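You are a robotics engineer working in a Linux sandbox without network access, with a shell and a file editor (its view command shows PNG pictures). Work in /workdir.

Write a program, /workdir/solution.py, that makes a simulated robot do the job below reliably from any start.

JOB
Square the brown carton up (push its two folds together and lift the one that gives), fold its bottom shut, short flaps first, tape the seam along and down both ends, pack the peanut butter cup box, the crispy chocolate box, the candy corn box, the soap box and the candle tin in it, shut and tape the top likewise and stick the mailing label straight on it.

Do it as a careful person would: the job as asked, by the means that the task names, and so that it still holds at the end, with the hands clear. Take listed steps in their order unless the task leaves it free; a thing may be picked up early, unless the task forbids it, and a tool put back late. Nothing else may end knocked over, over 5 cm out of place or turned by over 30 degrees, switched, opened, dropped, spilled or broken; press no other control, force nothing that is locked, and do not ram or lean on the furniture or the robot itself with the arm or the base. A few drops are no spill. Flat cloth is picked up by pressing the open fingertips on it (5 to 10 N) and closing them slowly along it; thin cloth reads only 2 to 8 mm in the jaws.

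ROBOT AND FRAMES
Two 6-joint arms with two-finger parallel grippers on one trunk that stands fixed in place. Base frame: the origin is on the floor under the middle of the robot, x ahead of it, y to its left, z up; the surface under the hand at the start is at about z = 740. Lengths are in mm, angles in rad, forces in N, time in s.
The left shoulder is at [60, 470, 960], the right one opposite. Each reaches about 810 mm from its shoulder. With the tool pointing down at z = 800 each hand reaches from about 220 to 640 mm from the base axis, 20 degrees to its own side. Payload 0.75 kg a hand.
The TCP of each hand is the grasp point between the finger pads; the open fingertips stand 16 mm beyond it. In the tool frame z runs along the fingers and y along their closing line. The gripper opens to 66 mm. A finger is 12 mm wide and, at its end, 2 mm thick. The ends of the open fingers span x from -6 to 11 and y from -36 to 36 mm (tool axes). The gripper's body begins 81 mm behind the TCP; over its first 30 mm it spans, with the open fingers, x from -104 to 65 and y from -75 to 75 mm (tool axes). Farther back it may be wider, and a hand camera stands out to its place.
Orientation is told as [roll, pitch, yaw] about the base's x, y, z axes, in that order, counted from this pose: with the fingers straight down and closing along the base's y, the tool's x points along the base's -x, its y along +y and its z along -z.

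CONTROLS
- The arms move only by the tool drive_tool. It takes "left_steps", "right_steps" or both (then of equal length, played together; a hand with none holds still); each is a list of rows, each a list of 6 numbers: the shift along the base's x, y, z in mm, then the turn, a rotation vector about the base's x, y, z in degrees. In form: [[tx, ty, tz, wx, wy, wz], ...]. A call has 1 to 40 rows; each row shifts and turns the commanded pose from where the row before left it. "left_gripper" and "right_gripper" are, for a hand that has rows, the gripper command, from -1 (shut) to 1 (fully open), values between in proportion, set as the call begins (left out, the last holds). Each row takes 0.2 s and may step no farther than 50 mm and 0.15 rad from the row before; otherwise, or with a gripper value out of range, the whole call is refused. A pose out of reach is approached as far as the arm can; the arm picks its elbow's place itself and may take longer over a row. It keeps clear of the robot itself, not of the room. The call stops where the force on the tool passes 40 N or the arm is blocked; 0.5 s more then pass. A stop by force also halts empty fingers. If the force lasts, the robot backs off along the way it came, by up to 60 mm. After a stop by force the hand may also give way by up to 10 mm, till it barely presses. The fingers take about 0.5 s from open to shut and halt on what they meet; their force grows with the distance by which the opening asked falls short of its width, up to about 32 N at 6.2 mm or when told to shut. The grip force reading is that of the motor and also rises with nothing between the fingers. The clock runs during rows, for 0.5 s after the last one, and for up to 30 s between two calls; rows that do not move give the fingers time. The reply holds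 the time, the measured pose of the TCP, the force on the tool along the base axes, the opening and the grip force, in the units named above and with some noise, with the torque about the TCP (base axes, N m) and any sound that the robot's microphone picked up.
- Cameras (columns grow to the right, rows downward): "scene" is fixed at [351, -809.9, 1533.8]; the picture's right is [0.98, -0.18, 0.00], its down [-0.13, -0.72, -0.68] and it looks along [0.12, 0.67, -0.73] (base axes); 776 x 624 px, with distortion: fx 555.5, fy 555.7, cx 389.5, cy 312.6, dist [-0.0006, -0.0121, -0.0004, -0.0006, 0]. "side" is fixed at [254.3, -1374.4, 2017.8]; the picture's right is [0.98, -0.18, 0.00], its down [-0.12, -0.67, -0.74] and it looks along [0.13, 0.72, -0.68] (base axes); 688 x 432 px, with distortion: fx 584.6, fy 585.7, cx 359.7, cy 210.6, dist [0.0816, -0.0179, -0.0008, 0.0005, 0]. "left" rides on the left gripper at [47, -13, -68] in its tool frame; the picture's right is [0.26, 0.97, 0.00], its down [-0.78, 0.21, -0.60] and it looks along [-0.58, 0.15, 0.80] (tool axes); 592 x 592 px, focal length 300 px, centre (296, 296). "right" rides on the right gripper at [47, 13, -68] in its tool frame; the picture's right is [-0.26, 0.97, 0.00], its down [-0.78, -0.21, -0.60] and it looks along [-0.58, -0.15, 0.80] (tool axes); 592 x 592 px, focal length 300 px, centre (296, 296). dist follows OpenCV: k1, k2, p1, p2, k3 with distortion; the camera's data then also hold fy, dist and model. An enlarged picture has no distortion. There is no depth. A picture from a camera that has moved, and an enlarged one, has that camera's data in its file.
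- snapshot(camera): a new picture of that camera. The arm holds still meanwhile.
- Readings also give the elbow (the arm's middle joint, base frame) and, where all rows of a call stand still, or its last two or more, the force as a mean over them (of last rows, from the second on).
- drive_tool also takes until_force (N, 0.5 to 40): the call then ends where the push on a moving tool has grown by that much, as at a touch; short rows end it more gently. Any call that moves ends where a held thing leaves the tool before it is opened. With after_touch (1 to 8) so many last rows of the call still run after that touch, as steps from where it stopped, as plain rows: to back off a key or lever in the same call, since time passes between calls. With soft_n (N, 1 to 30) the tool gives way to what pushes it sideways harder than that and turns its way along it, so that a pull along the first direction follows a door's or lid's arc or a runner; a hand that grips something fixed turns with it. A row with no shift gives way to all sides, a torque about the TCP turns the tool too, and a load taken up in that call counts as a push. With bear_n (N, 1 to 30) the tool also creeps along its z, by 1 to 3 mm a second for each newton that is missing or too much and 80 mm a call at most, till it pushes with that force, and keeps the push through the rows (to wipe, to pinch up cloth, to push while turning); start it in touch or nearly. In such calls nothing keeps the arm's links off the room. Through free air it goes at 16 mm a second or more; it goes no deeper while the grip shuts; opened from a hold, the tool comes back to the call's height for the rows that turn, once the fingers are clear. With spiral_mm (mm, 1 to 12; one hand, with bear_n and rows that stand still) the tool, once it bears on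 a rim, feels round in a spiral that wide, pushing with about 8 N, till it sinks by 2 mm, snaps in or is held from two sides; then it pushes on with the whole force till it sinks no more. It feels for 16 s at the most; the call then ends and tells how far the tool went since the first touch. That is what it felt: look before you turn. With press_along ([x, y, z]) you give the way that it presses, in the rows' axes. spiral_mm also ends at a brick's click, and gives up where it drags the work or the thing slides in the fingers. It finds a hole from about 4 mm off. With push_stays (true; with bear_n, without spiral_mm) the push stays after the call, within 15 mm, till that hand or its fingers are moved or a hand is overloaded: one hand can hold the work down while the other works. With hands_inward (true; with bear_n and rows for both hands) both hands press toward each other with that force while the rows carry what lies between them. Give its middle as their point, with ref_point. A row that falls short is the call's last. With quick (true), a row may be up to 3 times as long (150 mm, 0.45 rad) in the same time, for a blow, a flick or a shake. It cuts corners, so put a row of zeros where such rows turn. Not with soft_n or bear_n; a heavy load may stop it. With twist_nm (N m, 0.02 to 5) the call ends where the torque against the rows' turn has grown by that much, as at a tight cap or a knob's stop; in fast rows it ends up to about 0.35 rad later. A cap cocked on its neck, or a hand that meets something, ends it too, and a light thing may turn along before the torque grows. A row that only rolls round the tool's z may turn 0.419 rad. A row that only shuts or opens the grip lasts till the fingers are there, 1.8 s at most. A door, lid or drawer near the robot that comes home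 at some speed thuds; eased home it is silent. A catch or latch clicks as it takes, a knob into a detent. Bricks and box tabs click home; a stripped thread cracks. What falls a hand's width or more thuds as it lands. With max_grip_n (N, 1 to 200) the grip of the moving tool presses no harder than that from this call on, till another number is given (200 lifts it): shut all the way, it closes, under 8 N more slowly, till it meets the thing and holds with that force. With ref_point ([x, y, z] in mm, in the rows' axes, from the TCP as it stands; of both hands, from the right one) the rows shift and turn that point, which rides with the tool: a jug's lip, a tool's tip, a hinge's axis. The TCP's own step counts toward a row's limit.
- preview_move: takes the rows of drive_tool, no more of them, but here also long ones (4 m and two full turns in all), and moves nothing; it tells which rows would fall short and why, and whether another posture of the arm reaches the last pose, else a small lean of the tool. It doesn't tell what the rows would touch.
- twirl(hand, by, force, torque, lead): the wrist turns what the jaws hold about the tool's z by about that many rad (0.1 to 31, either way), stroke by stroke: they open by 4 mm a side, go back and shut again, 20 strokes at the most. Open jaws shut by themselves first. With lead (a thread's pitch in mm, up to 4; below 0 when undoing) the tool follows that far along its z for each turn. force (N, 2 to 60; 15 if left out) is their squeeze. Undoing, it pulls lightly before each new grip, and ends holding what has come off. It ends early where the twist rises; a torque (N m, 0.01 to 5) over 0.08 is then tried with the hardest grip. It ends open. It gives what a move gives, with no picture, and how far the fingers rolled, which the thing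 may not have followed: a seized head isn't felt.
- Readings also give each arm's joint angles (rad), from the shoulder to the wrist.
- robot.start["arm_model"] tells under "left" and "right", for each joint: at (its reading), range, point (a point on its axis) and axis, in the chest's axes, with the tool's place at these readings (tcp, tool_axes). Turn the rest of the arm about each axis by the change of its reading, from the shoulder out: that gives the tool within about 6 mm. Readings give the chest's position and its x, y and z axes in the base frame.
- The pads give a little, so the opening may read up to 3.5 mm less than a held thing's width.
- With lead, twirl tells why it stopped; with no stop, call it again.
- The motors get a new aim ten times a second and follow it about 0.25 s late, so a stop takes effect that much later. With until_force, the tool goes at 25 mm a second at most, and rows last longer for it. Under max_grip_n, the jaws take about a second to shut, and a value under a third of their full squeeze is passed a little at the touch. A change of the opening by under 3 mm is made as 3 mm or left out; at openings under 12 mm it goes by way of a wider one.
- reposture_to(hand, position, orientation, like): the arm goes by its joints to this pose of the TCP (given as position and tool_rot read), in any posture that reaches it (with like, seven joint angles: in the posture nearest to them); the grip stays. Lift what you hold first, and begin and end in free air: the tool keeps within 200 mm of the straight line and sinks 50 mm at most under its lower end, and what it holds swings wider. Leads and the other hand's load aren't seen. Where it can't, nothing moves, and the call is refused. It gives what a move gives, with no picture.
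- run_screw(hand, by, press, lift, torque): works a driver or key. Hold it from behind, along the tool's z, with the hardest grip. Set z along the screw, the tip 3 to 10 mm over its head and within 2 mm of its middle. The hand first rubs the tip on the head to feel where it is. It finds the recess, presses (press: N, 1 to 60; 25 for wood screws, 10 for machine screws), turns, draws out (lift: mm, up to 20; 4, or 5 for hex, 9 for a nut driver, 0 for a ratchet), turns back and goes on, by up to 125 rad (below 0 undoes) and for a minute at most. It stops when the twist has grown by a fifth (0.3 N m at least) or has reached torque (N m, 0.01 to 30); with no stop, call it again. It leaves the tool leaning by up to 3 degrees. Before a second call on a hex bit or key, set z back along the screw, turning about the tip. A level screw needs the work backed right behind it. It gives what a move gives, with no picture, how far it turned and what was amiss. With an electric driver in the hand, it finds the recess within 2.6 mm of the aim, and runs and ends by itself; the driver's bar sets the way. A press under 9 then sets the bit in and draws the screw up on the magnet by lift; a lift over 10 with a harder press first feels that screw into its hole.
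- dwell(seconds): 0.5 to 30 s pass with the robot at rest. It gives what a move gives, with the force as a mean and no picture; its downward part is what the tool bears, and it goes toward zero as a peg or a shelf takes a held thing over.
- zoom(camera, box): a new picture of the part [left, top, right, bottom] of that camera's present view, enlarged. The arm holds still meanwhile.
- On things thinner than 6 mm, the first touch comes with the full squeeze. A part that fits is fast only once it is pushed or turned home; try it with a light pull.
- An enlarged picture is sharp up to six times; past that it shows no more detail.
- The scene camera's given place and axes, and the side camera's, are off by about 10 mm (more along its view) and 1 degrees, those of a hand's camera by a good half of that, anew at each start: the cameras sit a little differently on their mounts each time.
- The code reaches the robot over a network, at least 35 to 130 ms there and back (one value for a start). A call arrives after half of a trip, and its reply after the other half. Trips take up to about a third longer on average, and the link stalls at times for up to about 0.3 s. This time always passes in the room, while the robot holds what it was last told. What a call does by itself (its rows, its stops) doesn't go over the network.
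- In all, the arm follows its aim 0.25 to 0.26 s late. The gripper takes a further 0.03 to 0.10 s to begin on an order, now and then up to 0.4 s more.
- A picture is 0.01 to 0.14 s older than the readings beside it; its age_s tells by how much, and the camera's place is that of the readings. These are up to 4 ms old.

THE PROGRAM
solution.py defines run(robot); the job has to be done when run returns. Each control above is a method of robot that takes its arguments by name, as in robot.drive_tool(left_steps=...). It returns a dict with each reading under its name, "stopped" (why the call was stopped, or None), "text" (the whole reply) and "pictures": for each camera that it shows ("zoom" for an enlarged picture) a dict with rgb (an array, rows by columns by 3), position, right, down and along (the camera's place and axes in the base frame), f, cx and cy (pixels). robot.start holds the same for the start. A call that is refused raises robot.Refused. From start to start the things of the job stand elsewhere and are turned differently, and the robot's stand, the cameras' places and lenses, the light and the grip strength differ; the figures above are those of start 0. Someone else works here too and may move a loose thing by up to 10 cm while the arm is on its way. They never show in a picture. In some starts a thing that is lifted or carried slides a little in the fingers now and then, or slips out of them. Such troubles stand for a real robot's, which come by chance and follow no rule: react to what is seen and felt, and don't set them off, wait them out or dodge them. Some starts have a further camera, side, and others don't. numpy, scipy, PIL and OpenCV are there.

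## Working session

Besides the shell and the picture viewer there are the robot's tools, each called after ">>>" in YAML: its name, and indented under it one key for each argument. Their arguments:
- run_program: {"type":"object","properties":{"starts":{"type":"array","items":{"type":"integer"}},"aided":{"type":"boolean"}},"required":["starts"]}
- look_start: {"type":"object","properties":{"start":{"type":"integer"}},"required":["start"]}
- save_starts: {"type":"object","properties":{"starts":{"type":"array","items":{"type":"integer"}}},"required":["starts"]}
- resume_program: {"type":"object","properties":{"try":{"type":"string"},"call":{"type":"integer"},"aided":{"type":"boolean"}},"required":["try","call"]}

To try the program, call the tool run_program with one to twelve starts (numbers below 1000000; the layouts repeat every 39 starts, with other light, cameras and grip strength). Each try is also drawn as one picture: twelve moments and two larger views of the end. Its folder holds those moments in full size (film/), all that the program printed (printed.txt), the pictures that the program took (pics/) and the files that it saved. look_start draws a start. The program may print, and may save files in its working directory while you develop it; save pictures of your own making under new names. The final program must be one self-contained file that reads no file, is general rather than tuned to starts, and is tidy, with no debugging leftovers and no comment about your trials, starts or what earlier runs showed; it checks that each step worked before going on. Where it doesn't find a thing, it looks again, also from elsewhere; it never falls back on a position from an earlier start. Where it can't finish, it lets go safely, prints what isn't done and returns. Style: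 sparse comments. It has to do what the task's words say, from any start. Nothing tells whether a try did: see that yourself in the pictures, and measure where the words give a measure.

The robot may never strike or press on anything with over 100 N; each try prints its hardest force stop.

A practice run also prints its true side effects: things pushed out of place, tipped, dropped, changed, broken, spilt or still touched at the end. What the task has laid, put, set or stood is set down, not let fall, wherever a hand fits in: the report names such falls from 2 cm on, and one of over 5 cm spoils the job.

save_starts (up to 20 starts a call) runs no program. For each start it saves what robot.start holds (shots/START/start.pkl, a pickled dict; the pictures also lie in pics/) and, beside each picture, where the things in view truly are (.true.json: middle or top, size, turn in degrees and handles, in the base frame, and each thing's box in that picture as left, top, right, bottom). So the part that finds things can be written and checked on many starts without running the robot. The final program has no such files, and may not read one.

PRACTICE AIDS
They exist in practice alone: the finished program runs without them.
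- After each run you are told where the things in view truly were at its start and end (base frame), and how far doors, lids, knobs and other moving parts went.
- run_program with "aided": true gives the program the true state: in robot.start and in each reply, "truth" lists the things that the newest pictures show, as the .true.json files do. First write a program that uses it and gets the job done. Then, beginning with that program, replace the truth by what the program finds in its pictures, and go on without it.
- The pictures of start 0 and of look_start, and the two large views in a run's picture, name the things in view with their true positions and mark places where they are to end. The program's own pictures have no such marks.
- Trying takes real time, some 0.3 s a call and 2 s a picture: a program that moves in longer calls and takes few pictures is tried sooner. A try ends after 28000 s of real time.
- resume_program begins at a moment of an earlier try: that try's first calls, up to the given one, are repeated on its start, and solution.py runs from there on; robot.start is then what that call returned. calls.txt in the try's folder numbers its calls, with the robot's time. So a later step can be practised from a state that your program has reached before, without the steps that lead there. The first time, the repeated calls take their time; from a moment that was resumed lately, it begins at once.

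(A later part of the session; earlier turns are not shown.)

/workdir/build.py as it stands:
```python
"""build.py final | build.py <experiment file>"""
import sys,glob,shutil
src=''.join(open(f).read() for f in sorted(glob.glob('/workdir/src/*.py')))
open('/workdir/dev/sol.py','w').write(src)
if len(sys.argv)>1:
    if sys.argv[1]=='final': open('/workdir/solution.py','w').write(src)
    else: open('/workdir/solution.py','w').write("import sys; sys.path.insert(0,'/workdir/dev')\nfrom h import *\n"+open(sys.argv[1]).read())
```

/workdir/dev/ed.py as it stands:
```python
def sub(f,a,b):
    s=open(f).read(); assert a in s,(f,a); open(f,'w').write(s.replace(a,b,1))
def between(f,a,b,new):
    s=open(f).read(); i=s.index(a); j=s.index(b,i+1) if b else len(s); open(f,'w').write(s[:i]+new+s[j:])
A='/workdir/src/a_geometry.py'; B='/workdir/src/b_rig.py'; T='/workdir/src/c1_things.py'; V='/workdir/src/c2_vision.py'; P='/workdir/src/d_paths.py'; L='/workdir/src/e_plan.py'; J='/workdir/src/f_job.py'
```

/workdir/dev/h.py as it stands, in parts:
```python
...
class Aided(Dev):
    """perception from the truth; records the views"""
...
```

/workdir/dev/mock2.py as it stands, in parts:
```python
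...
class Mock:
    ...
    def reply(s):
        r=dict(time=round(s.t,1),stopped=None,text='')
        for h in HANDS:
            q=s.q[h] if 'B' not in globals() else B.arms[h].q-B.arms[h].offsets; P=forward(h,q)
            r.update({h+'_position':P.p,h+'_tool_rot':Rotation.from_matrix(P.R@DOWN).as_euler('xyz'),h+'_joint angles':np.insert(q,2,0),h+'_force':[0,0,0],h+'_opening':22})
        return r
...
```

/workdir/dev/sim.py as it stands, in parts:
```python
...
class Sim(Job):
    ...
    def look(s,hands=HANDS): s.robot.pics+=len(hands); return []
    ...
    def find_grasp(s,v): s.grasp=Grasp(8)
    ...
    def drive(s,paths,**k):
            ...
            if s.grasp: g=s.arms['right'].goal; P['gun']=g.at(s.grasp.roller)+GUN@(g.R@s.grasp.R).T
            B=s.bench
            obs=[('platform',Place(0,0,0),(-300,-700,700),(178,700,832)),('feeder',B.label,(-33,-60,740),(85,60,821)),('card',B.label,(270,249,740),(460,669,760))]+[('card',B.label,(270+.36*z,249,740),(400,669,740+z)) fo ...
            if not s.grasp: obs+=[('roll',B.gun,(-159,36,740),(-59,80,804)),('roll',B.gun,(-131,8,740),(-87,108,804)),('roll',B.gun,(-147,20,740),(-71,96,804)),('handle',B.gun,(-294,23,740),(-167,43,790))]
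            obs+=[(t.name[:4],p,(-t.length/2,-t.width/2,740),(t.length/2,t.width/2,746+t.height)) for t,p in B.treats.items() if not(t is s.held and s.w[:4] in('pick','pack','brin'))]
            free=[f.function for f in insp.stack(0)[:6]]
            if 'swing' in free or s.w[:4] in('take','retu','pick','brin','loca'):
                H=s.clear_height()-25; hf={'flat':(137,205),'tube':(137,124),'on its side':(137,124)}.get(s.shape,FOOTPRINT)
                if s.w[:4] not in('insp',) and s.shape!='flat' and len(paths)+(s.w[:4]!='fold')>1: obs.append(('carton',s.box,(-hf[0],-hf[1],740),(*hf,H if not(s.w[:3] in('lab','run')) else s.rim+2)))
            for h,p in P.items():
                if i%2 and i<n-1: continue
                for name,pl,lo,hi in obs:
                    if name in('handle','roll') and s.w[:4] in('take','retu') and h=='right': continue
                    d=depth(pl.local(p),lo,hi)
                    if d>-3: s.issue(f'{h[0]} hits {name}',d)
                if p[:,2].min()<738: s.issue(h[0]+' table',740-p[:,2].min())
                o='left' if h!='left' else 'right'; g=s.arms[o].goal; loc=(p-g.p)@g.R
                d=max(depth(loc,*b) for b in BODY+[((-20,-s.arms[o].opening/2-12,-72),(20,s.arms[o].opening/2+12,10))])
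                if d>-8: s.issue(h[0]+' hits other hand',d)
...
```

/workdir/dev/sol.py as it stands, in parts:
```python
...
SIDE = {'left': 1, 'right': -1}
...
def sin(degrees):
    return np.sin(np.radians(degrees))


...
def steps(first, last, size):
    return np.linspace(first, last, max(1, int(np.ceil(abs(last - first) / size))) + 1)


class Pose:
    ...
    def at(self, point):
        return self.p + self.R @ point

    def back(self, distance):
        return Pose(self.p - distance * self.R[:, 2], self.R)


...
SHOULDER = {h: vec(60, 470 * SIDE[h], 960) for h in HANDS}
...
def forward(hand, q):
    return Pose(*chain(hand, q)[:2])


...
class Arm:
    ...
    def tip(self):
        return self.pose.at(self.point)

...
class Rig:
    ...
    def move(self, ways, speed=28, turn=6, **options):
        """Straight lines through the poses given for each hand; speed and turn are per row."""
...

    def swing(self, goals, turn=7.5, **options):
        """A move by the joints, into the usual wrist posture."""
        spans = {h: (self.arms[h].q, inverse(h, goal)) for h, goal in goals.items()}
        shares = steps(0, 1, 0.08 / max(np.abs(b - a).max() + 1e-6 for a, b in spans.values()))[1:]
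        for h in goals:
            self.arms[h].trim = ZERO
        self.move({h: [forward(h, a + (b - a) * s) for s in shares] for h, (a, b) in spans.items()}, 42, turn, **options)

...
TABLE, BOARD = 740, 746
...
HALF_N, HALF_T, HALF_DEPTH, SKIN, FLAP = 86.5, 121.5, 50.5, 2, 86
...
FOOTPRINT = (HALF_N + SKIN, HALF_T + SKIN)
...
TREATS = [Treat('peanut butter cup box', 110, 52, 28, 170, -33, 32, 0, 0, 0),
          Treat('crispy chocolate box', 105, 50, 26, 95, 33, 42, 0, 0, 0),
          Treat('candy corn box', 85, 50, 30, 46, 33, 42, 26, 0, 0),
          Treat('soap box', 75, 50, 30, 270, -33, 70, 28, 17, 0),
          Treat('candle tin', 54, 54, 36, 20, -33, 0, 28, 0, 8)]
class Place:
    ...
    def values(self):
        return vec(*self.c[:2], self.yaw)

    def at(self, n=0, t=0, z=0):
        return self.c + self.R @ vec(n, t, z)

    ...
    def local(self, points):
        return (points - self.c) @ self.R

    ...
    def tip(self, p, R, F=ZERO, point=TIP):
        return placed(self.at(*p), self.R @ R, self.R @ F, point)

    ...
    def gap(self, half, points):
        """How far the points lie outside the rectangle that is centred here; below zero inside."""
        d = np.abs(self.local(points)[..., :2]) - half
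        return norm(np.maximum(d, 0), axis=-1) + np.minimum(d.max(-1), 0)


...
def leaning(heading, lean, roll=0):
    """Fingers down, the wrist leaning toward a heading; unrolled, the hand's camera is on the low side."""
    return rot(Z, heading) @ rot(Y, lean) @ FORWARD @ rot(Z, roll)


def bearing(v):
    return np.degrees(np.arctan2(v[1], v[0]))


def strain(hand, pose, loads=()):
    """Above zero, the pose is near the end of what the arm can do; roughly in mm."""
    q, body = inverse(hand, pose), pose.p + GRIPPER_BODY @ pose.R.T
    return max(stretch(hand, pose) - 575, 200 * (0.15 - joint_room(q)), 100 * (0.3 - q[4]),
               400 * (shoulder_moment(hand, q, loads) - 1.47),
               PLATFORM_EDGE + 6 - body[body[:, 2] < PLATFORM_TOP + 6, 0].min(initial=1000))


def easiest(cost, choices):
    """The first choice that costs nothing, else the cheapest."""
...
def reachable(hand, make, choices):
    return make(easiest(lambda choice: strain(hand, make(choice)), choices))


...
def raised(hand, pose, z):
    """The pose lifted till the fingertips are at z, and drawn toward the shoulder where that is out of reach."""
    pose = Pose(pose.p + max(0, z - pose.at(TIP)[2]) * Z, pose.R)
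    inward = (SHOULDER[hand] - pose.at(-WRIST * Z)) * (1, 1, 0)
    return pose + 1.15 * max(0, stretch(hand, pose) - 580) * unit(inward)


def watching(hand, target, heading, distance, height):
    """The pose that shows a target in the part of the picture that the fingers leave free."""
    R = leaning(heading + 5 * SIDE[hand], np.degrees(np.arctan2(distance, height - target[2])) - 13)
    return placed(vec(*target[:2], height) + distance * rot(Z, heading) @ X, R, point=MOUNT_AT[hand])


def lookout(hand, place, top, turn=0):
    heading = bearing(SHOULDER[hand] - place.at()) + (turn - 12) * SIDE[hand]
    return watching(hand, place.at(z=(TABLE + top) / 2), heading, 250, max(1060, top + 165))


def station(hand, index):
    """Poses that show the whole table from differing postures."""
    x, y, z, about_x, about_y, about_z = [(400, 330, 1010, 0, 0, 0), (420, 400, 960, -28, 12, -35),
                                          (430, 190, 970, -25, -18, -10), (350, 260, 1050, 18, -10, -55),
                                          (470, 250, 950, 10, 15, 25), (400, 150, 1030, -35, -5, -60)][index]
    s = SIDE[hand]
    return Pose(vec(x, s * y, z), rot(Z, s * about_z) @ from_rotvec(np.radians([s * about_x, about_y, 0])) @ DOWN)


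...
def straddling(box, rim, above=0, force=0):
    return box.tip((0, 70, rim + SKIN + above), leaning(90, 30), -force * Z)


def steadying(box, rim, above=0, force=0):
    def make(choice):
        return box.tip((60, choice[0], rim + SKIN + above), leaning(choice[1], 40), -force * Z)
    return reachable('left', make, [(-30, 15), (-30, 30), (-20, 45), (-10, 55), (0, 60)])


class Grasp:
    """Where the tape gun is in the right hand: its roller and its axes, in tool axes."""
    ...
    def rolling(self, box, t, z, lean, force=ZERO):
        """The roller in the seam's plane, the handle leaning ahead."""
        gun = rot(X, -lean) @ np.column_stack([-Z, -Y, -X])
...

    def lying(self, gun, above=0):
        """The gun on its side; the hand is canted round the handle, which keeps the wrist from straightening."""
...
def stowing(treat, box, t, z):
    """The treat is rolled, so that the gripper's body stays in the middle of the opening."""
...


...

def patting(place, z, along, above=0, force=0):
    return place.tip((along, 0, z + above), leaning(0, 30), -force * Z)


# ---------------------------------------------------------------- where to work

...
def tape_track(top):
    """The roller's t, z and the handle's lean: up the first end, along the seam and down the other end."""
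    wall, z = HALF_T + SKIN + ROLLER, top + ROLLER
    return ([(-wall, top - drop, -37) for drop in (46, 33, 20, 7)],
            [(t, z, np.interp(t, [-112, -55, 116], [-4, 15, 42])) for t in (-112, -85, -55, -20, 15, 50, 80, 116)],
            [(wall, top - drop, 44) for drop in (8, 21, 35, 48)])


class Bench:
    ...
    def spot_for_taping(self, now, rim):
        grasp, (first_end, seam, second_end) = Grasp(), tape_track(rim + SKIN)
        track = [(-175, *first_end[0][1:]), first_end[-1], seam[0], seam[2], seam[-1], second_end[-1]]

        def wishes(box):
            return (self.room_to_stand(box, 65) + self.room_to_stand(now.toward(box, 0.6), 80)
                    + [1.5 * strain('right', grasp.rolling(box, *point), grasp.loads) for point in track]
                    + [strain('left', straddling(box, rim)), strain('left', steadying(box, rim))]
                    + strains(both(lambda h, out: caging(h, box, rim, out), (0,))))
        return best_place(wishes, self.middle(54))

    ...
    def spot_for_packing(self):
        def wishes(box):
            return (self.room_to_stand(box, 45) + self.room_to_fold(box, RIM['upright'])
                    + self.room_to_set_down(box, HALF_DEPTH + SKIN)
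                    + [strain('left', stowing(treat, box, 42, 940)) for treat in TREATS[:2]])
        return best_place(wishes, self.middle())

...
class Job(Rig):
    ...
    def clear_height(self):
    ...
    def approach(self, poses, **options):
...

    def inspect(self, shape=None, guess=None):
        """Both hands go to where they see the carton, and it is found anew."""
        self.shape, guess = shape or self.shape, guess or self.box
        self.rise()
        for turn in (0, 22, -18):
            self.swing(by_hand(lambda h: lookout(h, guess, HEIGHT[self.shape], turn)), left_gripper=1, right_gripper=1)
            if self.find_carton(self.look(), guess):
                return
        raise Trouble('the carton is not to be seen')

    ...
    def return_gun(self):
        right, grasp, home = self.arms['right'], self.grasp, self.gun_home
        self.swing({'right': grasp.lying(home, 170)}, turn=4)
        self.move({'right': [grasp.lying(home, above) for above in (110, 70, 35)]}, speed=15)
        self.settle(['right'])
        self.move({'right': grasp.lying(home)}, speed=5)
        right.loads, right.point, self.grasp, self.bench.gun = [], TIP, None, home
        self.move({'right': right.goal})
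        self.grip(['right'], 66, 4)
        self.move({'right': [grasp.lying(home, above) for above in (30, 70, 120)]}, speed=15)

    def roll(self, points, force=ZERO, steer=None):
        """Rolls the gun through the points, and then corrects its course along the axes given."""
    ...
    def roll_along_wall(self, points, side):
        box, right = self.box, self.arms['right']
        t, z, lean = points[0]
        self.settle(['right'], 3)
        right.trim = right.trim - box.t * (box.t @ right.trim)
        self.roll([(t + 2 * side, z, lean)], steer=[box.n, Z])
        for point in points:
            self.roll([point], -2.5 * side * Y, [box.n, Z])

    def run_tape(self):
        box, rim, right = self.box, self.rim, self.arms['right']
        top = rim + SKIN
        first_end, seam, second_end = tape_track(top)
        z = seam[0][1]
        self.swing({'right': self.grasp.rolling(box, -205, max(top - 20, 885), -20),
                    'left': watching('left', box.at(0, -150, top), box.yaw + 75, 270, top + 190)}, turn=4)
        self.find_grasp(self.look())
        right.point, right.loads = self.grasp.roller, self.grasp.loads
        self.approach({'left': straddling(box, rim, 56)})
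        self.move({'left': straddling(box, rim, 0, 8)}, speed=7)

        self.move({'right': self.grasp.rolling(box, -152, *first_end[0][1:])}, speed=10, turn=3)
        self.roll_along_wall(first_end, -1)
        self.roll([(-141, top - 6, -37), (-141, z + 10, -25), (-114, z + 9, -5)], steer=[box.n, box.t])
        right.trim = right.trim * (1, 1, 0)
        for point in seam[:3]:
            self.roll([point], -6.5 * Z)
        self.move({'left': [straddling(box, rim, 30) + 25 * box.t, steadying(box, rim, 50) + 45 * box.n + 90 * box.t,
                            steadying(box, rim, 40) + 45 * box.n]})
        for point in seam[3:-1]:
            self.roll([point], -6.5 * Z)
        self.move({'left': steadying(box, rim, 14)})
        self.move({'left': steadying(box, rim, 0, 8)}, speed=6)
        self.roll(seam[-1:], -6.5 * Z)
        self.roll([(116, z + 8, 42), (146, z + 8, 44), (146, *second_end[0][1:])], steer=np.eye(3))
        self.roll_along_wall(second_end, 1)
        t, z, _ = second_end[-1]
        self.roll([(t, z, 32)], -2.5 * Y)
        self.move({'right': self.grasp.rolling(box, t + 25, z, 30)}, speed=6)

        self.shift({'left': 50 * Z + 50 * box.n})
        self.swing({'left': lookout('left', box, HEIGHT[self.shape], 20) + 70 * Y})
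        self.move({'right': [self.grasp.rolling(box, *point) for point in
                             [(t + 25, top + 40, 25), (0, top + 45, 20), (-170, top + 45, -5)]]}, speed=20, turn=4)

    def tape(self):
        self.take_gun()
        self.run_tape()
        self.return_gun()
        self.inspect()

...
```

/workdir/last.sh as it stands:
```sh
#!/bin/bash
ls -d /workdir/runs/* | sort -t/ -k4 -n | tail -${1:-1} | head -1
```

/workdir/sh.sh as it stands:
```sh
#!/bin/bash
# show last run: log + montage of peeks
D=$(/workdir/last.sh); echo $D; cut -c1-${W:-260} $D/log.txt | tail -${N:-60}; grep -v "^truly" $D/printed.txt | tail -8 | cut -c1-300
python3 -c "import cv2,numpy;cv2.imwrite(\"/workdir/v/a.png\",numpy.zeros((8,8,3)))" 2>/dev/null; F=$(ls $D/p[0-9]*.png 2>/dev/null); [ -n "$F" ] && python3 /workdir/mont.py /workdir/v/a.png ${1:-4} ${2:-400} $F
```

>>> resume_program:
  try: "083_start16"
  call: 121
  aided: true

```text
start 16: the program ran to its end; ended at 256 s after 8 calls; force stops 0; side effects: parcel gun is still touched; parcel back bottom is still touched; parcel front bottom is still touched; picture: runs/085_start16/film.png
truly, at the start (base frame, mm): brown carton middle [439.0, 75.0, 742.0], turned -90.0 degrees; peanut butter cup box middle [611.0, 437.0, 760.0], turned -6.0 degrees; brown carton inside top [394.0, 75.0, 828.0], turned -90.0 degrees; crispy chocolate box middle [601.0, 345.0, 759.0], turned -4.0 degrees; candy corn box middle [477.0, 452.0, 761.0], turned -9.0 degrees; soap box middle [472.0, 359.0, 761.0], turned -6.0 degrees; candle tin middle [384.0, 408.0, 764.0], turned -96.0 degrees; mailing label middle [464.0, -469.0, 821.0], turned -90.0 degrees; brown carton back bottom flap middle [345.0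, -95.0, 752.0], turned to 0.0 degrees (shut 90.0, open 0.0); brown carton front bottom flap middle [345.0, 75.0, 742.0], turned to 0.0 degrees (shut 90.0, open 0.0); brown carton left bottom flap middle [349.0, 110.0, 749.0], turned to 0.0 degrees (shut 90.0, open 0.0); brown carton back wall middle [439.0, -95.0, 752.0], turned to 178.0 degrees (shut 90.0, open 0.0); brown carton right bottom flap middle [349.0, -130.0, 745.0], turned to -0.0 degrees (shut 90.0, open 0.0); brown carton left wall middle [439.0, 110.0, 749.0], turned to 2.0 degrees (shut 90.0, open 0.0); brown carton right wall middle [439.0, -130.0, 745.0], turned to 2.0 degrees (shut 90.0, open 0.0); brown carton back top flap middle [533.0, -95.0, 752.0], turned to 0.0 degrees (shut 90.0, open 0.0)
truly, at the end (base frame, mm): brown carton middle [345.0, -71.0, 877.0], turned -40.0 degrees; peanut butter cup box middle [611.0, 437.0, 760.0], turned -6.0 degrees; brown carton inside top [401.0, -5.0, 921.0], turned -40.0 degrees; crispy chocolate box middle [601.0, 345.0, 759.0], turned -4.0 degrees; candy corn box middle [477.0, 452.0, 761.0], turned -9.0 degrees; soap box middle [472.0, 359.0, 761.0], turned -6.0 degrees; candle tin middle [384.0, 408.0, 764.0], turned -96.0 degrees; mailing label middle [464.0, -469.0, 821.0], turned -90.0 degrees; brown carton left bottom flap middle [343.0, 43.0, 920.0], turned to 94.9 degrees (shut 90.0, open 0.0); black tape gun middle [579.0, -161.0, 1049.0], turned 138.0 degrees; brown carton left wall middle [311.0, 72.0, 876.0], turned to 87.7 degrees (shut 90.0, open 0.0); brown carton front bottom flap middle [373.0, -38.0, 927.0], turned to 90.3 degrees (shut 90.0, open 0.0); brown carton back bottom flap middle [434.0, 24.0, 927.0], turned to 89.9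 degrees (shut 90.0, open 0.0); brown carton back wall middle [462.0, 57.0, 877.0], turned to 92.3 degrees (shut 90.0, open 0.0); brown carton right bottom flap middle [465.0, -57.0, 921.0], turned to 93.9 degrees (shut 90.0, open 0.0); brown carton left top flap middle [311.0, 72.0, 786.0], turned to -0.0 degrees (shut 90.0, open 0.0)
truly, parts that move: brown carton back bottom flap turns from 90 (shut) to 0 (open) degrees: 0 at the start, 0 to 89.9 on the way, 89.9 at the end; brown carton front bottom flap turns from 90 (shut) to 0 (open) degrees: 0 at the start, 0 to 90.3 on the way, 90.3 at the end; brown carton left bottom flap turns from 90 (shut) to 0 (open) degrees: 0 at the start, 0 to 94.9 on the way, 94.9 at the end; brown carton back wall turns from 90 (shut) to 0 (open) degrees: 178 at the start, 92.3 to 178 on the way, 92.3 at the end; brown carton right bottom flap turns from 90 (shut) to 0 (open) degrees: -0 at the start, -0 to 93.9 on the way, 93.9 at the end; brown carton left wall turns from 90 (shut) to 0 (open) degrees: 2 at the start, 2 to 87.7 on the way, 87.7 at the end; brown carton right wall turns from 90 (shut) to 0 (open) degrees: 2 at the start, 2 to 2 on the way, 2 at the end; brown carton back top flap turns from 90 (shut) to 0 (open) degrees: 0 at the start, 0 to 0 on the way, 0 at the end
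```

```bash
cd /workdir; N=90 W=200 ./sh.sh 3 500
```

```text
/workdir/runs/085_start16
=== -12 5
  near 123 [  -1.  -137.2  877.7] [-1.   0.8 -5.3] lean -12.0 F [ 9.2 -4.7 -2.4]
  heard 124 rip
  46 124 [  -0.9 -129.6  883.4] [-0.9  6.4  0.4] lean -13.1 F [ 3.8 -6.9 -4.6]
  heard 125 rip
  33 125 [   1.7 -127.2  895.7] [ 1.7  8.8 -0.3] lean -13.3 F [-6.7 -2.6 -7.6]
  20 126 [   1.8 -127.2  909.5] [1.8 8.8 0.5] lean -13.3 F [-7.9 -1.8 -7.1]
  heard 127 rip
  7 127 [   1.2 -127.3  923.1] [1.2 8.7 1.1] lean -13.1 F [-8.3 -1.7 -8.3]
      C [345.0, -71.0, 877.0] y-40.0 t90, back B=90, back wall=92, front B=90, left B=95, left T=-0, left wall=88, right B=94
```

```bash
cd /workdir; sed -i 's/for lean,f in .*/for lean,f in ((2,3.5),(2,5),(-6,3.5),(-6,5),(-12,3.5)):/' exp/e1.py; python3 build.py exp/e1.py
```

```text
(no output)
```

>>> resume_program:
  try: "083_start16"
  call: 121
  aided: true

```text
start 16: the program ran to its end; ended at 257 s after 9 calls; force stops 0; side effects: parcel gun is still touched; parcel back bottom is still touched; parcel front bottom is still touched; picture: runs/086_start16/film.png
truly, at the start (base frame, mm): brown carton middle [439.0, 75.0, 742.0], turned -90.0 degrees; peanut butter cup box middle [611.0, 437.0, 760.0], turned -6.0 degrees; brown carton inside top [394.0, 75.0, 828.0], turned -90.0 degrees; crispy chocolate box middle [601.0, 345.0, 759.0], turned -4.0 degrees; candy corn box middle [477.0, 452.0, 761.0], turned -9.0 degrees; soap box middle [472.0, 359.0, 761.0], turned -6.0 degrees; candle tin middle [384.0, 408.0, 764.0], turned -96.0 degrees; mailing label middle [464.0, -469.0, 821.0], turned -90.0 degrees; brown carton back bottom flap middle [345.0, -95.0, 752.0], turned to 0.0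 degrees (shut 90.0, open 0.0); brown carton front bottom flap middle [345.0, 75.0, 742.0], turned to 0.0 degrees (shut 90.0, open 0.0); brown carton left bottom flap middle [349.0, 110.0, 749.0], turned to 0.0 degrees (shut 90.0, open 0.0); brown carton back wall middle [439.0, -95.0, 752.0], turned to 178.0 degrees (shut 90.0, open 0.0); brown carton right bottom flap middle [349.0, -130.0, 745.0], turned to -0.0 degrees (shut 90.0, open 0.0); brown carton left wall middle [439.0, 110.0, 749.0], turned to 2.0 degrees (shut 90.0, open 0.0); brown carton right wall middle [439.0, -130.0, 745.0], turned to 2.0 degrees (shut 90.0, open 0.0); brown carton back top flap middle [533.0, -95.0, 752.0], turned to 0.0 degrees (shut 90.0, open 0.0)
truly, at the end (base frame, mm): brown carton middle [345.0, -71.0, 877.0], turned -40.0 degrees; peanut butter cup box middle [611.0, 437.0, 760.0], turned -6.0 degrees; brown carton inside top [401.0, -5.0, 921.0], turned -40.0 degrees; crispy chocolate box middle [601.0, 345.0, 759.0], turned -4.0 degrees; candy corn box middle [477.0, 452.0, 761.0], turned -9.0 degrees; soap box middle [472.0, 359.0, 761.0], turned -6.0 degrees; candle tin middle [384.0, 408.0, 764.0], turned -96.0 degrees; mailing label middle [464.0, -469.0, 821.0], turned -90.0 degrees; brown carton left bottom flap middle [343.0, 43.0, 920.0], turned to 94.9 degrees (shut 90.0, open 0.0); black tape gun middle [555.0, -138.0, 1064.0], turned -41.0 degrees; brown carton left wall middle [311.0, 72.0, 876.0], turned to 87.7 degrees (shut 90.0, open 0.0); brown carton front bottom flap middle [373.0, -38.0, 927.0], turned to 90.2 degrees (shut 90.0, open 0.0); brown carton back bottom flap middle [435.0, 24.0, 928.0], turned to 89.8 degrees (shut 90.0, open 0.0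); brown carton back wall middle [463.0, 57.0, 877.0], turned to 92.3 degrees (shut 90.0, open 0.0); brown carton right bottom flap middle [465.0, -57.0, 921.0], turned to 93.9 degrees (shut 90.0, open 0.0); brown carton left top flap middle [311.0, 72.0, 786.0], turned to -0.0 degrees (shut 90.0, open 0.0)
truly, parts that move: brown carton back bottom flap turns from 90 (shut) to 0 (open) degrees: 0 at the start, 0 to 89.8 on the way, 89.8 at the end; brown carton front bottom flap turns from 90 (shut) to 0 (open) degrees: 0 at the start, 0 to 90.2 on the way, 90.2 at the end; brown carton left bottom flap turns from 90 (shut) to 0 (open) degrees: 0 at the start, 0 to 94.9 on the way, 94.9 at the end; brown carton back wall turns from 90 (shut) to 0 (open) degrees: 178 at the start, 92.3 to 178 on the way, 92.3 at the end; brown carton right bottom flap turns from 90 (shut) to 0 (open) degrees: -0 at the start, -0 to 93.9 on the way, 93.9 at the end; brown carton left wall turns from 90 (shut) to 0 (open) degrees: 2 at the start, 2 to 87.7 on the way, 87.7 at the end; brown carton right wall turns from 90 (shut) to 0 (open) degrees: 2 at the start, 2 to 2 on the way, 2 at the end; brown carton back top flap turns from 90 (shut) to 0 (open) degrees: 0 at the start, 0 to 0 on the way, 0 at the end
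```

```bash
cd /workdir; N=90 W=200 ./sh.sh 3 500
```

```text
/workdir/runs/086_start16
=== 2 3.5
  near 124 [  -0.1 -137.1  881.8] [-0.1  0.9 -1.2] lean 1.8 F [ 9.  -1.9 -2.5]
  46 125 [   0.2 -134.3  882.7] [ 0.2  1.7 -0.3] lean 1.6 F [ 5.9 -5.2 -3.7]
  33 126 [   3.2 -132.8  900.2] [3.2 3.2 4.2] lean 1.7 F [ 0.6 -4.4 -7.1]
  heard 127 rip
  20 127 [   1.7 -131.4  908.2] [ 1.7  4.6 -0.8] lean 1.5 F [-7.7 -2.9 -7.4]
  heard 128 rip
  7 128 [  -1.4 -130.6  920.7] [-1.4  5.4 -1.3] lean 1.4 F [-7.5 -2.3 -7.5]
      C [345.0, -71.0, 877.0] y-40.0 t90, back B=90, back wall=92, front B=90, left B=95, left T=-0, left wall=88, right B=94
```

```bash
cd /workdir
python3 - <<'E'
import sys; sys.path.insert(0,'dev')
from ed import *
sub(L,"(-wall, top - drop, -37)","(-wall, top - drop, -20)")
sub(L,"[-4, 15, 42]","[-6, 15, 42]")
sub(L,"(wall, top - drop, 44)","(wall, top - drop, 45)")
sub(L,"track = [(-175, *first_end[0][1:]), first_end[-1], seam[0], seam[2], seam[-1], second_end[-1]]","track = [(-152, *first_end[0][1:]), seam[0], seam[2], (146, *second_end[0][1:]), second_end[-1]]")
sub(L,"grasp, (first_end, seam, second_end) = Grasp(),","grasp, (first_end, seam, second_end) = Grasp(10),")
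sub(J,"self.roll([point], -2.5 * side * Y, [box.n, Z])","self.roll([point], -4.8 * side * Y, [box.n, Z])")
sub(J,"self.roll([(-141, top - 6, -37), (-141, z + 10, -25), (-114, z + 9, -5)], steer=[box.n, box.t])","self.roll([(-139, top - 6, -20), (-139, z + 10, -14), (-114, z + 9, -6)], steer=[box.n, box.t])")
sub(J,"self.roll([(116, z + 8, 42), (146, z + 8, 44), (146, *second_end[0][1:])], steer=np.eye(3))","self.roll([(116, z + 8, 42), (146, z + 8, 40), (146, *second_end[0][1:])], steer=np.eye(3))")
sub(J,"self.roll([(t, z, 32)], -2.5 * Y)","self.roll([(t, z, 32)], -3.5 * Y)")
sub(B,'''    def swing(self, goals, turn=7.5, **options):
        """A move by the joints, into the usual wrist posture."""''','''    def swing(self, goals, turn=7.5, arch=0, **options):
        """A move by the joints, into the usual wrist posture."""''')
sub(B,"self.move({h: [forward(h, a + (b - a) * s) for s in shares] for h, (a, b) in spans.items()}, 42, turn, **options)",
"self.move({h: [forward(h, a + (b - a) * s) + arch * sin(180 * s) * Z for s in shares]\n                   for h, (a, b) in spans.items()}, 42, turn, **options)")
sub(J,"box.yaw + 75, 270, top + 190)}, turn=4)","box.yaw + 75, 270, top + 190)}, 4, 50)")
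sub(J,"self.swing({'right': grasp.lying(home, 170)}, turn=4)","self.swing({'right': grasp.lying(home, 170)}, 4, 40)")
E
python3 build.py; python3 dev/sim.py 16 0 6 14 20 28 35 36 34 -v | grep -v "square_up\|tip_up\|bring\|pick\|locate"
```

```text
16 t=848 calls=364 pics=75 cpu=5 (439.0, -10.0) turned 0.0 slide(422.0, -2.0) -0.8 up(385.0, 0.0) 0.0 twist(402.8, -49.2) 53.9 twist(385.0, 0.0) 0.0 tip_o(425.0, 18.3) 0.0 up(370.3, 18.3) 2.1 twist(406.1, -42.1) 52.7
0 t=861 calls=374 pics=76 cpu=6 (444.6, -60.7) turned -16.0 slide(489.1, -60.5) 0.0 up(403.2, -2.0) -4.4 twist(446.6, -88.8) 47.6 twist(403.2, -2.0) -4.4 tip_o(425.0, 52.4) 0.0 up(397.4, 52.4) -5.9 twist(450.3, -80.9) 46.6
6 t=880 calls=383 pics=77 cpu=7 (478.6, -47.9) turned -3.0 slide(505.7, -8.3) 11.5 up(441.9, 2.6) -5.3 twist(448.2, -89.8) 47.5 twist(441.9, 2.6) -5.3 tip_o(491.4, 67.9) 1.2 up(428.6, 88.4) -8.0 twist(458.7, -89.7) 45.4
14 t=843 calls=363 pics=75 cpu=6 (400.3, -34.0) turned 9.0 slide(420.9, -29.0) -1.9 up(391.7, -0.8) -1.4 twist(434.3, -76.5) 49.5 twist(391.7, -0.8) -1.4 tip_o(425.0, 38.2) 0.0 up(385.6, 38.2) -3.5 twist(437.8, -68.6) 48.5
20 t=833 calls=356 pics=73 cpu=6 (468.6, -70.9) turned -3.0 up(389.0, -0.6) -1.0 twist(431.6, -73.9) 49.9 twist(389.0, -0.6) -1.0 tip_o(425.0, 37.6) 0.0 up(388.1, 37.6) -0.9 twist(435.3, -67.1) 48.8
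28 t=852 calls=363 pics=75 cpu=6 (371.6, 130.6) turned -7.0 slide(465.6, 143.9) 3.7 up(382.8, 31.9) 2.0 twist(323.7, 32.9) 65.0 twist(382.8, 31.9) 2.0 tip_o(425.6, 35.5) 0.2 up(381.9, 31.9) 2.0 twist(324.3, 33.6) 65.0
35 t=854 calls=363 pics=75 cpu=5 (489.0, 90.0) turned 0.0 slide(425.0, 90.0) 0.0 up(393.9, 0.4) -0.0 twist(388.0, -10.0) 57.0 twist(393.9, 0.4) -0.0 tip_o(425.0, 37.4) 0.0 up(389.3, 37.4) 0.2 twist(390.7, -13.8) 56.5
36 t=857 calls=364 pics=75 cpu=7 (389.0, 140.0) turned 0.0 slide(468.3, 141.1) 2.6 up(385.4, 30.5) 0.0 twist(325.0, 32.1) 64.7 twist(385.4, 30.5) 0.0 tip_o(425.0, 31.2) -0.1 up(381.5, 30.6) 0.1 twist(325.9, 32.7) 65.0
34 t=856 calls=363 pics=75 cpu=6 (398.6, 73.3) turned 24.0 slide(422.2, 112.7) 1.2 up(385.0, 0.0) 0.0 twist(337.9, 2.9) 62.7 twist(385.0, 0.0) 0.0 tip_o(425.0, 18.3) 0.0 up(370.3, 18.3) 2.1 twist(344.0, 2.2) 60.7
inspect@831:upr l limit2 2 6:-0.0412 0:-0.0431
inspect@831:upr l reach 4 6:618 0:610 14:600 20:598
label@1174:upr l reach 2 6:601 0:591
label@1178:upr l limit2 4 6:-0.00574 0:-0.00773 14:-0.0107 20:-0.0111
label@1178:upr l reach 4 6:638 0:627 14:612 20:610
pack@1134:upr l hits card 1 34:-0.404
return_gun@1014:bot r hits carton 3 35:3.41 28:1.44 36:-1.75
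return_gun@1014:bot r reach 9 28:609 36:608 35:608 34:597 6:593 14:593 16:592
roll_along_wall@1033:upr r M 2 36:152 28:151
roll_along_wall@1035:bot r reach 2 28:593 36:592
run_tape@1042:bot l reach 2 6:602 0:601
run_tape@1042:bot r M 9 28:159 36:159 35:159 34:156 6:154 14:154 20:154
run_tape@1042:bot r reach 9 35:608 28:607 36:607 34:602 6:599 14:598 20:598
run_tape@1042:upr r M 9 28:161 36:161 35:158 14:153 34:153 20:153 0:153
run_tape@1042:upr r reach 3 28:607 36:607 35:600
run_tape@1049:bot r M 9 28:157 36:157 35:157 34:154 6:153 14:152 20:152
run_tape@1049:bot r reach 9 28:602 36:602 35:601 34:597 6:593 14:593 20:593
run_tape@1049:upr r M 9 36:160 28:160 35:157 14:152 34:152 20:152 0:152
run_tape@1049:upr r reach 3 36:601 28:601 35:596
run_tape@1051:bot r reach 3 28:599 36:598 35:596
run_tape@1055:upr l jump 4 28:0.471 36:0.466 34:0.408 35:0.336
run_tape@1059:bot g hits other hand 4 0:0.482 6:0.482 20:-1.12 14:-1.12
run_tape@1059:upr g hits other hand 4 6:0.482 0:-1.12 14:-6.47 20:-6.47
run_tape@1060:bot g hits other hand 4 6:7.88 0:7.88 14:4.47 20:4.47
run_tape@1060:upr g hits other hand 2 6:7.88 0:4.47
run_tape@1061:bot g hits other hand 4 0:10.2 6:10.2 14:2.18 20:2.18
run_tape@1061:upr g hits other hand 2 6:10.2 0:2.18
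run_tape@1062:bot r reach 3 36:595 28:594 35:593
run_tape@1065:bot g hits other hand 2 0:1.12 6:1.12
run_tape@1065:upr g hits other hand 1 6:1.12
run_tape@1066:bot g hits other hand 2 0:-1.46 6:-1.46
run_tape@1066:upr g hits other hand 1 6:-1.46
run_tape@1066:upr g hits platform 2 28:10.2 36:8.56
run_tape@1068:upr g hits platform 2 28:10.2 36:8.56
run_tape@1069:bot l hits other hand 4 0:3.82 6:3.8 14:2.87 20:1.34
run_tape@1069:bot r hits other hand 4 20:1.45 14:1.43 0:1.18 6:1.16
run_tape@1069:upr g hits platform 2 28:10.2 36:8.56
run_tape@1069:upr l hits other hand 4 0:3.78 14:3.72 20:3.7 6:3.67
run_tape@1069:upr r hits other hand 4 6:4.54 0:4.21 20:-0.466 14:-0.517
run_tape@1070:bot g hits other hand 4 6:4.85 0:4.08 14:-5.28 20:-7.26
run_tape@1070:bot l hits other hand 4 6:3.03 0:2.43 14:-5.09 20:-6.67
run_tape@1070:bot r hits other hand 4 6:11.8 0:11.8 14:5.6 20:3.51
run_tape@1070:bot r reach 9 28:610 36:609 35:607 34:597 6:594 14:593 20:593
run_tape@1070:upr g hits other hand 4 0:8.56 6:8.3 14:1.63 20:-0.373
run_tape@1070:upr g hits platform 2 28:10.2 36:8.56
run_tape@1070:upr l hits other hand 4 6:12.1 0:7 14:-0.564 20:-2.21
run_tape@1070:upr r hits other hand 4 0:13 14:12.9 6:12.6 20:10.8
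take_gun@1010:bot r hits carton 1 35:2.86
take_gun@1010:upr r hits carton 1 35:-1.97
take_gun@995:bot r hits carton 1 35:2.86
take_gun@997:bot r hits carton 1 35:2.86
```

```bash
cd /workdir; python3 - <<'E'
import sys; sys.path.insert(0,'dev')
from ed import *
between(J,"    def run_tape(self):","    def tape(self):",'''    def run_tape(self):
        box, rim, right = self.box, self.rim, self.arms['right']
        top = rim + SKIN
        first_end, seam, second_end = tape_track(top)
        z = seam[0][1]
        self.swing({'right': self.grasp.rolling(box, -175, max(top - 30, 875), 0),
                    'left': watching('left', box.at(0, -130, top), box.yaw + 75, 290, top + 190)}, 4, 40)
        self.find_grasp(self.look())
        right.point, right.loads = self.grasp.roller, self.grasp.loads
        self.approach({'left': straddling(box, rim, 56)})
        self.move({'left': straddling(box, rim, 0, 8)}, speed=7)

        self.move({'right': self.grasp.rolling(box, -150, *first_end[0][1:])}, speed=10, turn=3)
        self.roll_along_wall(first_end, -1)
        self.roll([(-139, top - 6, -18), (-139, z + 10, -10), (-114, z + 9, -4)], steer=[box.n, box.t])
        right.trim = right.trim * (1, 1, 0)
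        for point in seam[:3]:
            self.roll([point], -7 * Z)
        self.withdraw('left')
        for point in seam[3:]:
            self.roll([point], -7 * Z)
        self.roll([(116, z + 8, 42), (146, z + 8, 40), (146, *second_end[0][1:])], steer=np.eye(3))

        self.approach({'left': steadying(box, rim, 14)})
        self.move({'left': steadying(box, rim, 0, 8)}, speed=6)
        self.roll_along_wall(second_end, 1)
        t, z, _ = second_end[-1]
        self.roll([(t, z, 32)], -3.5 * Y)
        self.move({'right': self.grasp.rolling(box, t + 22, z + 15, 32)}, speed=6)
        self.withdraw('left')
        self.move({'right': [self.grasp.rolling(box, *point) for point in
                             [(t + 22, top + 30, 25), (0, top + 40, 20), (-110, top + 40, 10)]]}, speed=20, turn=4)

''')
sub(J,"    def inspect(self, shape=None",'''    def withdraw(self, hand):
        self.move({hand: self.arms[hand].goal.back(60)}, speed=15)
        self.swing({hand: raised(hand, station(hand, 0), self.clear_height())})

    def inspect(self, shape=None''')
sub(L,"(-wall, top - drop, -20)","(-wall, top - drop, -18)")
sub(L,"[-6, 15, 42]","[-4, 15, 42]")
sub(L,"(-152, *first_end[0][1:])","(-150, *first_end[0][1:])")
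sub(P,"[(-30, 15), (-30, 30), (-20, 45), (-10, 55), (0, 60)]","[(0, 15), (0, 30), (10, 40), (20, 45)]")
between(P,"def lookout(","def station(",'''def lookout(hand, place, top, turn=0):
    heading = bearing(SHOULDER[hand] - place.at()) + (turn - 12) * SIDE[hand]
    target, height = place.at(z=(TABLE + top) / 2), max(1060, top + 165)
    return reachable(hand, lambda distance: watching(hand, target, heading, distance, height), (250, 275, 300, 325))


''')
between(P,"def patting(",None,'''def patting(place, z, along, above=0, force=0):
    def make(lean, above=20, force=0):
        return place.tip((along, 0, z + above), leaning(0, lean), -force * Z)
    return make(easiest(lambda lean: strain('left', make(lean)), range(30, 51, 4)), above, force)
''')
sub(L,'''                    + [strain('left', stowing(treat, box, 42, 940)) for treat in TREATS[:2]])''','''                    + [strain('left', stowing(treat, box, 42, 940)) for treat in TREATS[:2]]
                    + [122 - min(box.gap(FOOTPRINT, place.at()) for place in self.treats.values())])''')
E
python3 build.py; python3 dev/sim.py 16 0 6 14 20 28 35 36 34 -v | grep -v "square_up\|tip_up\|bring\|locate"
```

```text
16 t=857 calls=370 pics=75 cpu=6 (439.0, -10.0) turned 0.0 slide(422.0, -2.0) -0.8 up(385.0, 0.0) 0.0 twist(401.8, -43.5) 54.8 twist(385.0, 0.0) 0.0 tip_o(425.0, 18.3) 0.0 up(370.3, 18.3) 2.1 twist(405.7, -36.1) 53.7
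0 t=870 calls=380 pics=76 cpu=7 (444.6, -60.7) turned -16.0 slide(489.1, -60.5) 0.0 up(403.2, -2.0) -4.4 twist(450.0, -86.7) 48.0 twist(403.2, -2.0) -4.4 tip_o(425.0, 45.5) 0.0 up(390.2, 45.5) -6.0 twist(453.8, -79.2) 47.1
6 t=892 calls=389 pics=77 cpu=8 (478.6, -47.9) turned -3.0 slide(505.7, -8.3) 11.5 up(441.9, 2.6) -5.3 twist(453.4, -89.9) 47.5 twist(441.9, 2.6) -5.3 tip_o(491.4, 67.9) 1.2 up(428.6, 88.4) -8.0 twist(464.3, -90.4) 45.5
14 t=851 calls=369 pics=75 cpu=6 (400.3, -34.0) turned 9.0 slide(420.9, -29.0) -1.9 up(391.7, -0.8) -1.4 twist(437.0, -74.1) 49.9 twist(391.7, -0.8) -1.4 tip_o(425.0, 38.2) 0.0 up(385.6, 38.2) -3.5 twist(437.9, -63.9) 49.3
20 t=844 calls=362 pics=73 cpu=6 (468.6, -70.9) turned -3.0 up(389.0, -0.6) -1.0 twist(433.4, -70.7) 50.4 twist(389.0, -0.6) -1.0 tip_o(425.0, 23.6) 0.0 up(371.9, 23.6) -1.8 twist(435.9, -62.1) 49.6
28 t=862 calls=369 pics=75 cpu=8 (371.6, 130.6) turned -7.0 slide(465.6, 143.9) 3.7 up(382.8, 31.9) 2.0 twist(325.1, 34.5) 65.3 twist(382.8, 31.9) 2.0 tip_o(425.6, 35.5) 0.2 up(381.9, 31.9) 2.0 twist(326.2, 35.1) 65.5
35 t=862 calls=369 pics=75 cpu=7 (489.0, 90.0) turned 0.0 slide(425.0, 90.0) 0.0 up(393.9, 0.4) -0.0 twist(390.2, -9.0) 57.3 twist(393.9, 0.4) -0.0 tip_o(425.0, 37.4) 0.0 up(389.3, 37.4) 0.2 twist(392.3, -12.8) 56.9
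36 t=867 calls=370 pics=75 cpu=7 (389.0, 140.0) turned 0.0 slide(468.3, 141.1) 2.6 up(385.4, 30.5) 0.0 twist(325.8, 33.3) 65.2 twist(385.4, 30.5) 0.0 tip_o(425.0, 31.2) -0.1 up(381.5, 30.6) 0.1 twist(327.1, 34.4) 65.3
34 t=864 calls=369 pics=75 cpu=6 (398.6, 73.3) turned 24.0 slide(422.2, 112.7) 1.2 up(385.0, 0.0) 0.0 twist(338.7, 6.2) 63.2 twist(385.0, 0.0) 0.0 tip_o(425.0, 18.3) 0.0 up(370.3, 18.3) 2.1 twist(350.7, 2.2) 60.7
pack@1139:upr l hits card 1 34:-0.404
pick@1105:upr l hits card 1 34:0.904
pick@1106:upr l hits card 1 34:0.904
pick@1112:upr l hits card 1 34:0.904
pick@1113:upr l hits card 1 34:0.904
pick@1116:upr l hits card 1 34:0.904
return_gun@1022:bot g hits carton 9 36:7.33 34:5.38 14:4.4 28:3.56 16:3.53 20:2.4 35:0.967
return_gun@1022:bot r hits carton 1 35:-0.696
return_gun@1022:upr g hits carton 9 36:8.37 28:7.55 34:6.59 6:5.77 14:5.23 16:4.96 0:3.69
roll_along_wall@1041:upr r M 2 28:151 36:151
roll_along_wall@1043:bot r reach 3 28:593 36:592 35:590
run_tape@1057:bot r M 1 28:151
run_tape@1057:upr r M 2 28:152 36:152
run_tape@1059:bot r reach 3 28:596 36:595 35:593
run_tape@1066:bot r reach 3 28:594 36:593 35:592
run_tape@1072:bot g hits other hand 2 6:-4.04 0:-4.04
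run_tape@1072:upr g hits other hand 1 6:-4.04
run_tape@1073:bot g hits other hand 2 0:-7.15 6:-7.15
run_tape@1073:upr g hits other hand 1 6:-7.15
run_tape@1073:upr g hits platform 2 28:5.95 36:4.9
run_tape@1075:upr g hits platform 2 36:4.25 28:4.25
take_gun@1003:bot r hits carton 1 35:1.28
take_gun@1005:bot r hits carton 1 35:0.299
take_gun@1018:bot r hits carton 1 35:0.299
withdraw@833:upr g hits platform 2 28:5.95 36:4.9
withdraw@834:bot g hits carton 9 36:41.5 35:41.5 34:41.5 28:41.5 20:41.5 16:41.5 14:41.5
withdraw@834:bot l hits carton 9 20:8.08 14:7.98 0:7.8 6:7.64 28:4.68 36:4.68 34:4.54
withdraw@834:upr g hits carton 9 35:41.5 16:41.5 36:41.5 34:41.5 28:41.5 20:41.5 14:41.5
withdraw@834:upr g hits platform 2 28:5.95 36:4.9
withdraw@834:upr l hits carton 9 0:3.68 6:3.37 20:1.89 14:1.83 28:0.2 36:0.2 34:-1.19
```

```bash
cd /workdir; python3 - <<'E'
import sys; sys.path.insert(0,'dev')
from ed import *
sub(J,"t + 22, z + 15, 32)","t + 14, z + 18, 32)")
sub(J,"(t + 22, top + 30, 25)","(t + 20, top + 30, 25)")
sub('dev/sim.py',"s.w[:3] in('lab','run')","s.w[:3] in('lab','run','ret','wit')")
sub('dev/sim.py',"if name in('handle','roll') and","if name=='carton' and h=='gun' and s.w[:3]=='wit': continue\n                    if name in('handle','roll') and")
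E
cat > exp/full.py <<'E'
def run(robot):
    b=Aided(robot,'082_start16',91); b.verbose=True
    roll=b.roll
    def r(*a,**k):
        roll(*a,**k); A=b.arms['right']; log(' ',b.count,b.box.local(A.tip),b.box.R.T@-A.error,'F',b.box.R.T@b.reply['right_force'])
    Aided.roll=lambda s,*a,**k:r(*a,**k)
    b.steps(5,6)
E
python3 build.py exp/full.py
```

```text
(no output)
```

>>> resume_program:
  try: "082_start16"
  call: 91
  aided: true

```text
start 16: the program ran to its end; ended at 352 s after 76 calls; force stops 0; side effects: none; picture: runs/087_start16/film.png
truly, at the start (base frame, mm): brown carton middle [439.0, 75.0, 742.0], turned -90.0 degrees; peanut butter cup box middle [611.0, 437.0, 760.0], turned -6.0 degrees; brown carton inside top [394.0, 75.0, 828.0], turned -90.0 degrees; crispy chocolate box middle [601.0, 345.0, 759.0], turned -4.0 degrees; candy corn box middle [477.0, 452.0, 761.0], turned -9.0 degrees; soap box middle [472.0, 359.0, 761.0], turned -6.0 degrees; candle tin middle [384.0, 408.0, 764.0], turned -96.0 degrees; mailing label middle [464.0, -469.0, 821.0], turned -90.0 degrees; brown carton back bottom flap middle [345.0, -95.0, 752.0], turned to 0.0 degrees (shut 90.0, open 0.0); brown carton front bottom flap middle [345.0, 75.0, 742.0], turned to 0.0 degrees (shut 90.0, open 0.0); brown carton left bottom flap middle [349.0, 110.0, 749.0], turned to 0.0 degrees (shut 90.0, open 0.0); brown carton back wall middle [439.0, -95.0, 752.0], turned to 178.0 degrees (shut 90.0, open 0.0); brown carton right bottom flap middle [349.0, -130.0, 745.0], turned to -0.0 degrees (shut 90.0, open 0.0); brown carton left wall middle [439.0, 110.0, 749.0], turned to 2.0 degrees (shut 90.0, open 0.0); brown carton right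 wall middle [439.0, -130.0, 745.0], turned to 2.0 degrees (shut 90.0, open 0.0); brown carton back top flap middle [533.0, -95.0, 752.0], turned to 0.0 degrees (shut 90.0, open 0.0)
truly, at the end (base frame, mm): brown carton middle [349.0, -106.0, 876.0], turned -36.0 degrees; peanut butter cup box middle [611.0, 437.0, 760.0], turned -6.0 degrees; brown carton inside top [399.0, -35.0, 921.0], turned -36.0 degrees; crispy chocolate box middle [601.0, 345.0, 759.0], turned -4.0 degrees; candy corn box middle [477.0, 452.0, 761.0], turned -9.0 degrees; soap box middle [472.0, 359.0, 761.0], turned -6.0 degrees; candle tin middle [384.0, 408.0, 764.0], turned -96.0 degrees; mailing label middle [464.0, -469.0, 821.0], turned -90.0 degrees; brown carton left bottom flap middle [337.0, 8.0, 920.0], turned to 94.9 degrees (shut 90.0, open 0.0); brown carton front bottom flap middle [374.0, -71.0, 927.0], turned to 90.3 degrees (shut 90.0, open 0.0); brown carton back bottom flap middle [430.0, -3.0, 927.0], turned to 90.3 degrees (shut 90.0, open 0.0); brown carton left wall middle [303.0, 34.0, 876.0], turned to 87.7 degrees (shut 90.0, open 0.0); brown carton right bottom flap middle [467.0, -82.0, 920.0], turned to 93.8 degrees (shut 90.0, open 0.0); brown carton back wall middle [455.0, 32.0, 876.0], turned to 92.3 degrees (shut 90.0, open 0.0); brown carton right wall middle [501.0, -108.0, 876.0], turned to 87.7 degrees (shut 90.0, open 0.0); brown carton left top flap middle [303.0, 34.0, 787.0], turned to -0.0 degrees (shut 90.0, open 0.0)
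truly, parts that move: brown carton back bottom flap turns from 90 (shut) to 0 (open) degrees: 0 at the start, 0 to 90.5 on the way, 90.3 at the end; brown carton front bottom flap turns from 90 (shut) to 0 (open) degrees: 0 at the start, 0 to 90.5 on the way, 90.3 at the end; brown carton left bottom flap turns from 90 (shut) to 0 (open) degrees: 0 at the start, -0.2 to 156.3 on the way, 94.9 at the end; brown carton back wall turns from 90 (shut) to 0 (open) degrees: 178 at the start, 45 to 178 on the way, 92.3 at the end; brown carton right bottom flap turns from 90 (shut) to 0 (open) degrees: -0 at the start, -0.2 to 154.5 on the way, 93.8 at the end; brown carton left wall turns from 90 (shut) to 0 (open) degrees: 2 at the start, 2 to 135 on the way, 87.7 at the end; brown carton right wall turns from 90 (shut) to 0 (open) degrees: 2 at the start, 2 to 135 on the way, 87.7 at the end; brown carton back top flap turns from 90 (shut) to 0 (open) degrees: 0 at the start, 0 to 0.7 on the way, 0.5 at the end
```

```bash
cd /workdir; N=90 W=200 ./sh.sh 2 700
```

```text
/workdir/runs/087_start16
--- 5 step_twist call 91 t=189.1
[100] t=207.0 bottom up (401.0, -44.0) turned 53.0 d[-1.   2.7] -1.5 wall 87.7 z 876.0 tilt 90 sL=95 sR=94 lR=53 lL=53
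--- 6 tape call 101 t=207.0
  grasp [ 3.4  3.8 -1.4] [ 0.4  0.7  0.3 -0.4  0.8 -0.3  0.2 -0.1] 21.8
  119 [   1.6 -137.9  880.5] [ 1.6  0.1 -2.5] F [ 7.3 -6.4 -3. ]
  heard 120 rip
  120 [   1.2 -132.9  884. ] [1.2 3.1 1. ] F [  7.2 -10.7  -4. ]
  heard 121 rip
  121 [  -0.8 -128.6  896.1] [-0.8  7.4  0.1] F [ 0.4 -5.5 -8. ]
  122 [  -1.1 -127.8  909.8] [-1.1  8.2  0.8] F [ 0.8 -5.9 -8. ]
  heard 123 rip
  123 [   0.3 -127.3  919.8] [ 0.3  8.7 -2.2] F [-7.2 -0.4 -6.5]
  124 [  -0.6 -113.2  947.1] [-0.6  0.8 -3.4] F [ 7.9 -3.9 -0.7]
  heard 125 rip
  125 [  -0.8 -116.9  941.8] [-0.8 -4.9  0.3] F [ 6.1 -3.4  6.5]
  heard 126 rip
  126 [  0.1 -93.9 942.3] [ 0.1 -8.9  0.8] F [ 4.8 -1.6  6.2]
  heard 127 rip
  127 [ -0.6 -63.1 942.9] [-0.6 -8.1  1.4] F [ 5.8 -1.1  5.9]
  heard 130 rip, rip
  130 [ -3.4 -30.3 942.2] [ -3.4 -10.3   0.7] F [-4.  -2.   4.3]
  heard 131 rip, rip
  131 [  0.9   7.5 942.9] [ 0.9 -7.5  1.4] F [-3.2 -2.6  2. ]
  heard 132 rip
  132 [  1.8  43.8 942.2] [ 1.8 -6.2  0.7] F [-4.9 -3.2  0.7]
  heard 133 rip, rip
  133 [ -0.6  75.1 941.6] [-0.6 -4.9  0.1] F [-3.8 -3.9  0.9]
  heard 134 rip, rip
  134 [ -0.  110.7 940.9] [-0.  -5.3 -0.6] F [-5.1 -4.5 -0.3]
  135 [  3.8 144.6 919.2] [ 3.8 -1.4 -1.8] F [-1.4 -1.4 -3.3]
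  143 [  0.2 141.6 917.6] [ 0.2  3.6 -3.4] F [ 7.2  8.1 -2.7]
  heard 144 rip
  144 [  1.9 125.1 927.1] [  1.9 -10.9   6.1] F [ 7.8 11.  -1.5]
  heard 145 rip
  145 [  2.8 123.6 912.9] [  2.8 -12.4   4.9] F [ 5.2 10.7 -1. ]
  146 [ -0.2 123.7 893.3] [ -0.2 -12.3  -0.7] F [ 0.4  3.3 -1.4]
  147 [  0.4 123.1 882.1] [  0.4 -12.9   1.1] F [ 1.3  2.2 -0.9]
  heard 148 snap
  148 [ -2.2 130.8 879.6] [-2.2 -5.2 -1.4] F [ 7.   8.7 -0.3]
[165] t=349.8 bottom up (402.0, -37.0) turned 54.4 d[6.2 3.4] 1.3 wall 87.7 z 876.0 tilt 90 sL=95 sR=94 lR=90 lL=90
  heard ripripripripripriprip, riprip, ripriprip, riprip, ripripripsnap
```

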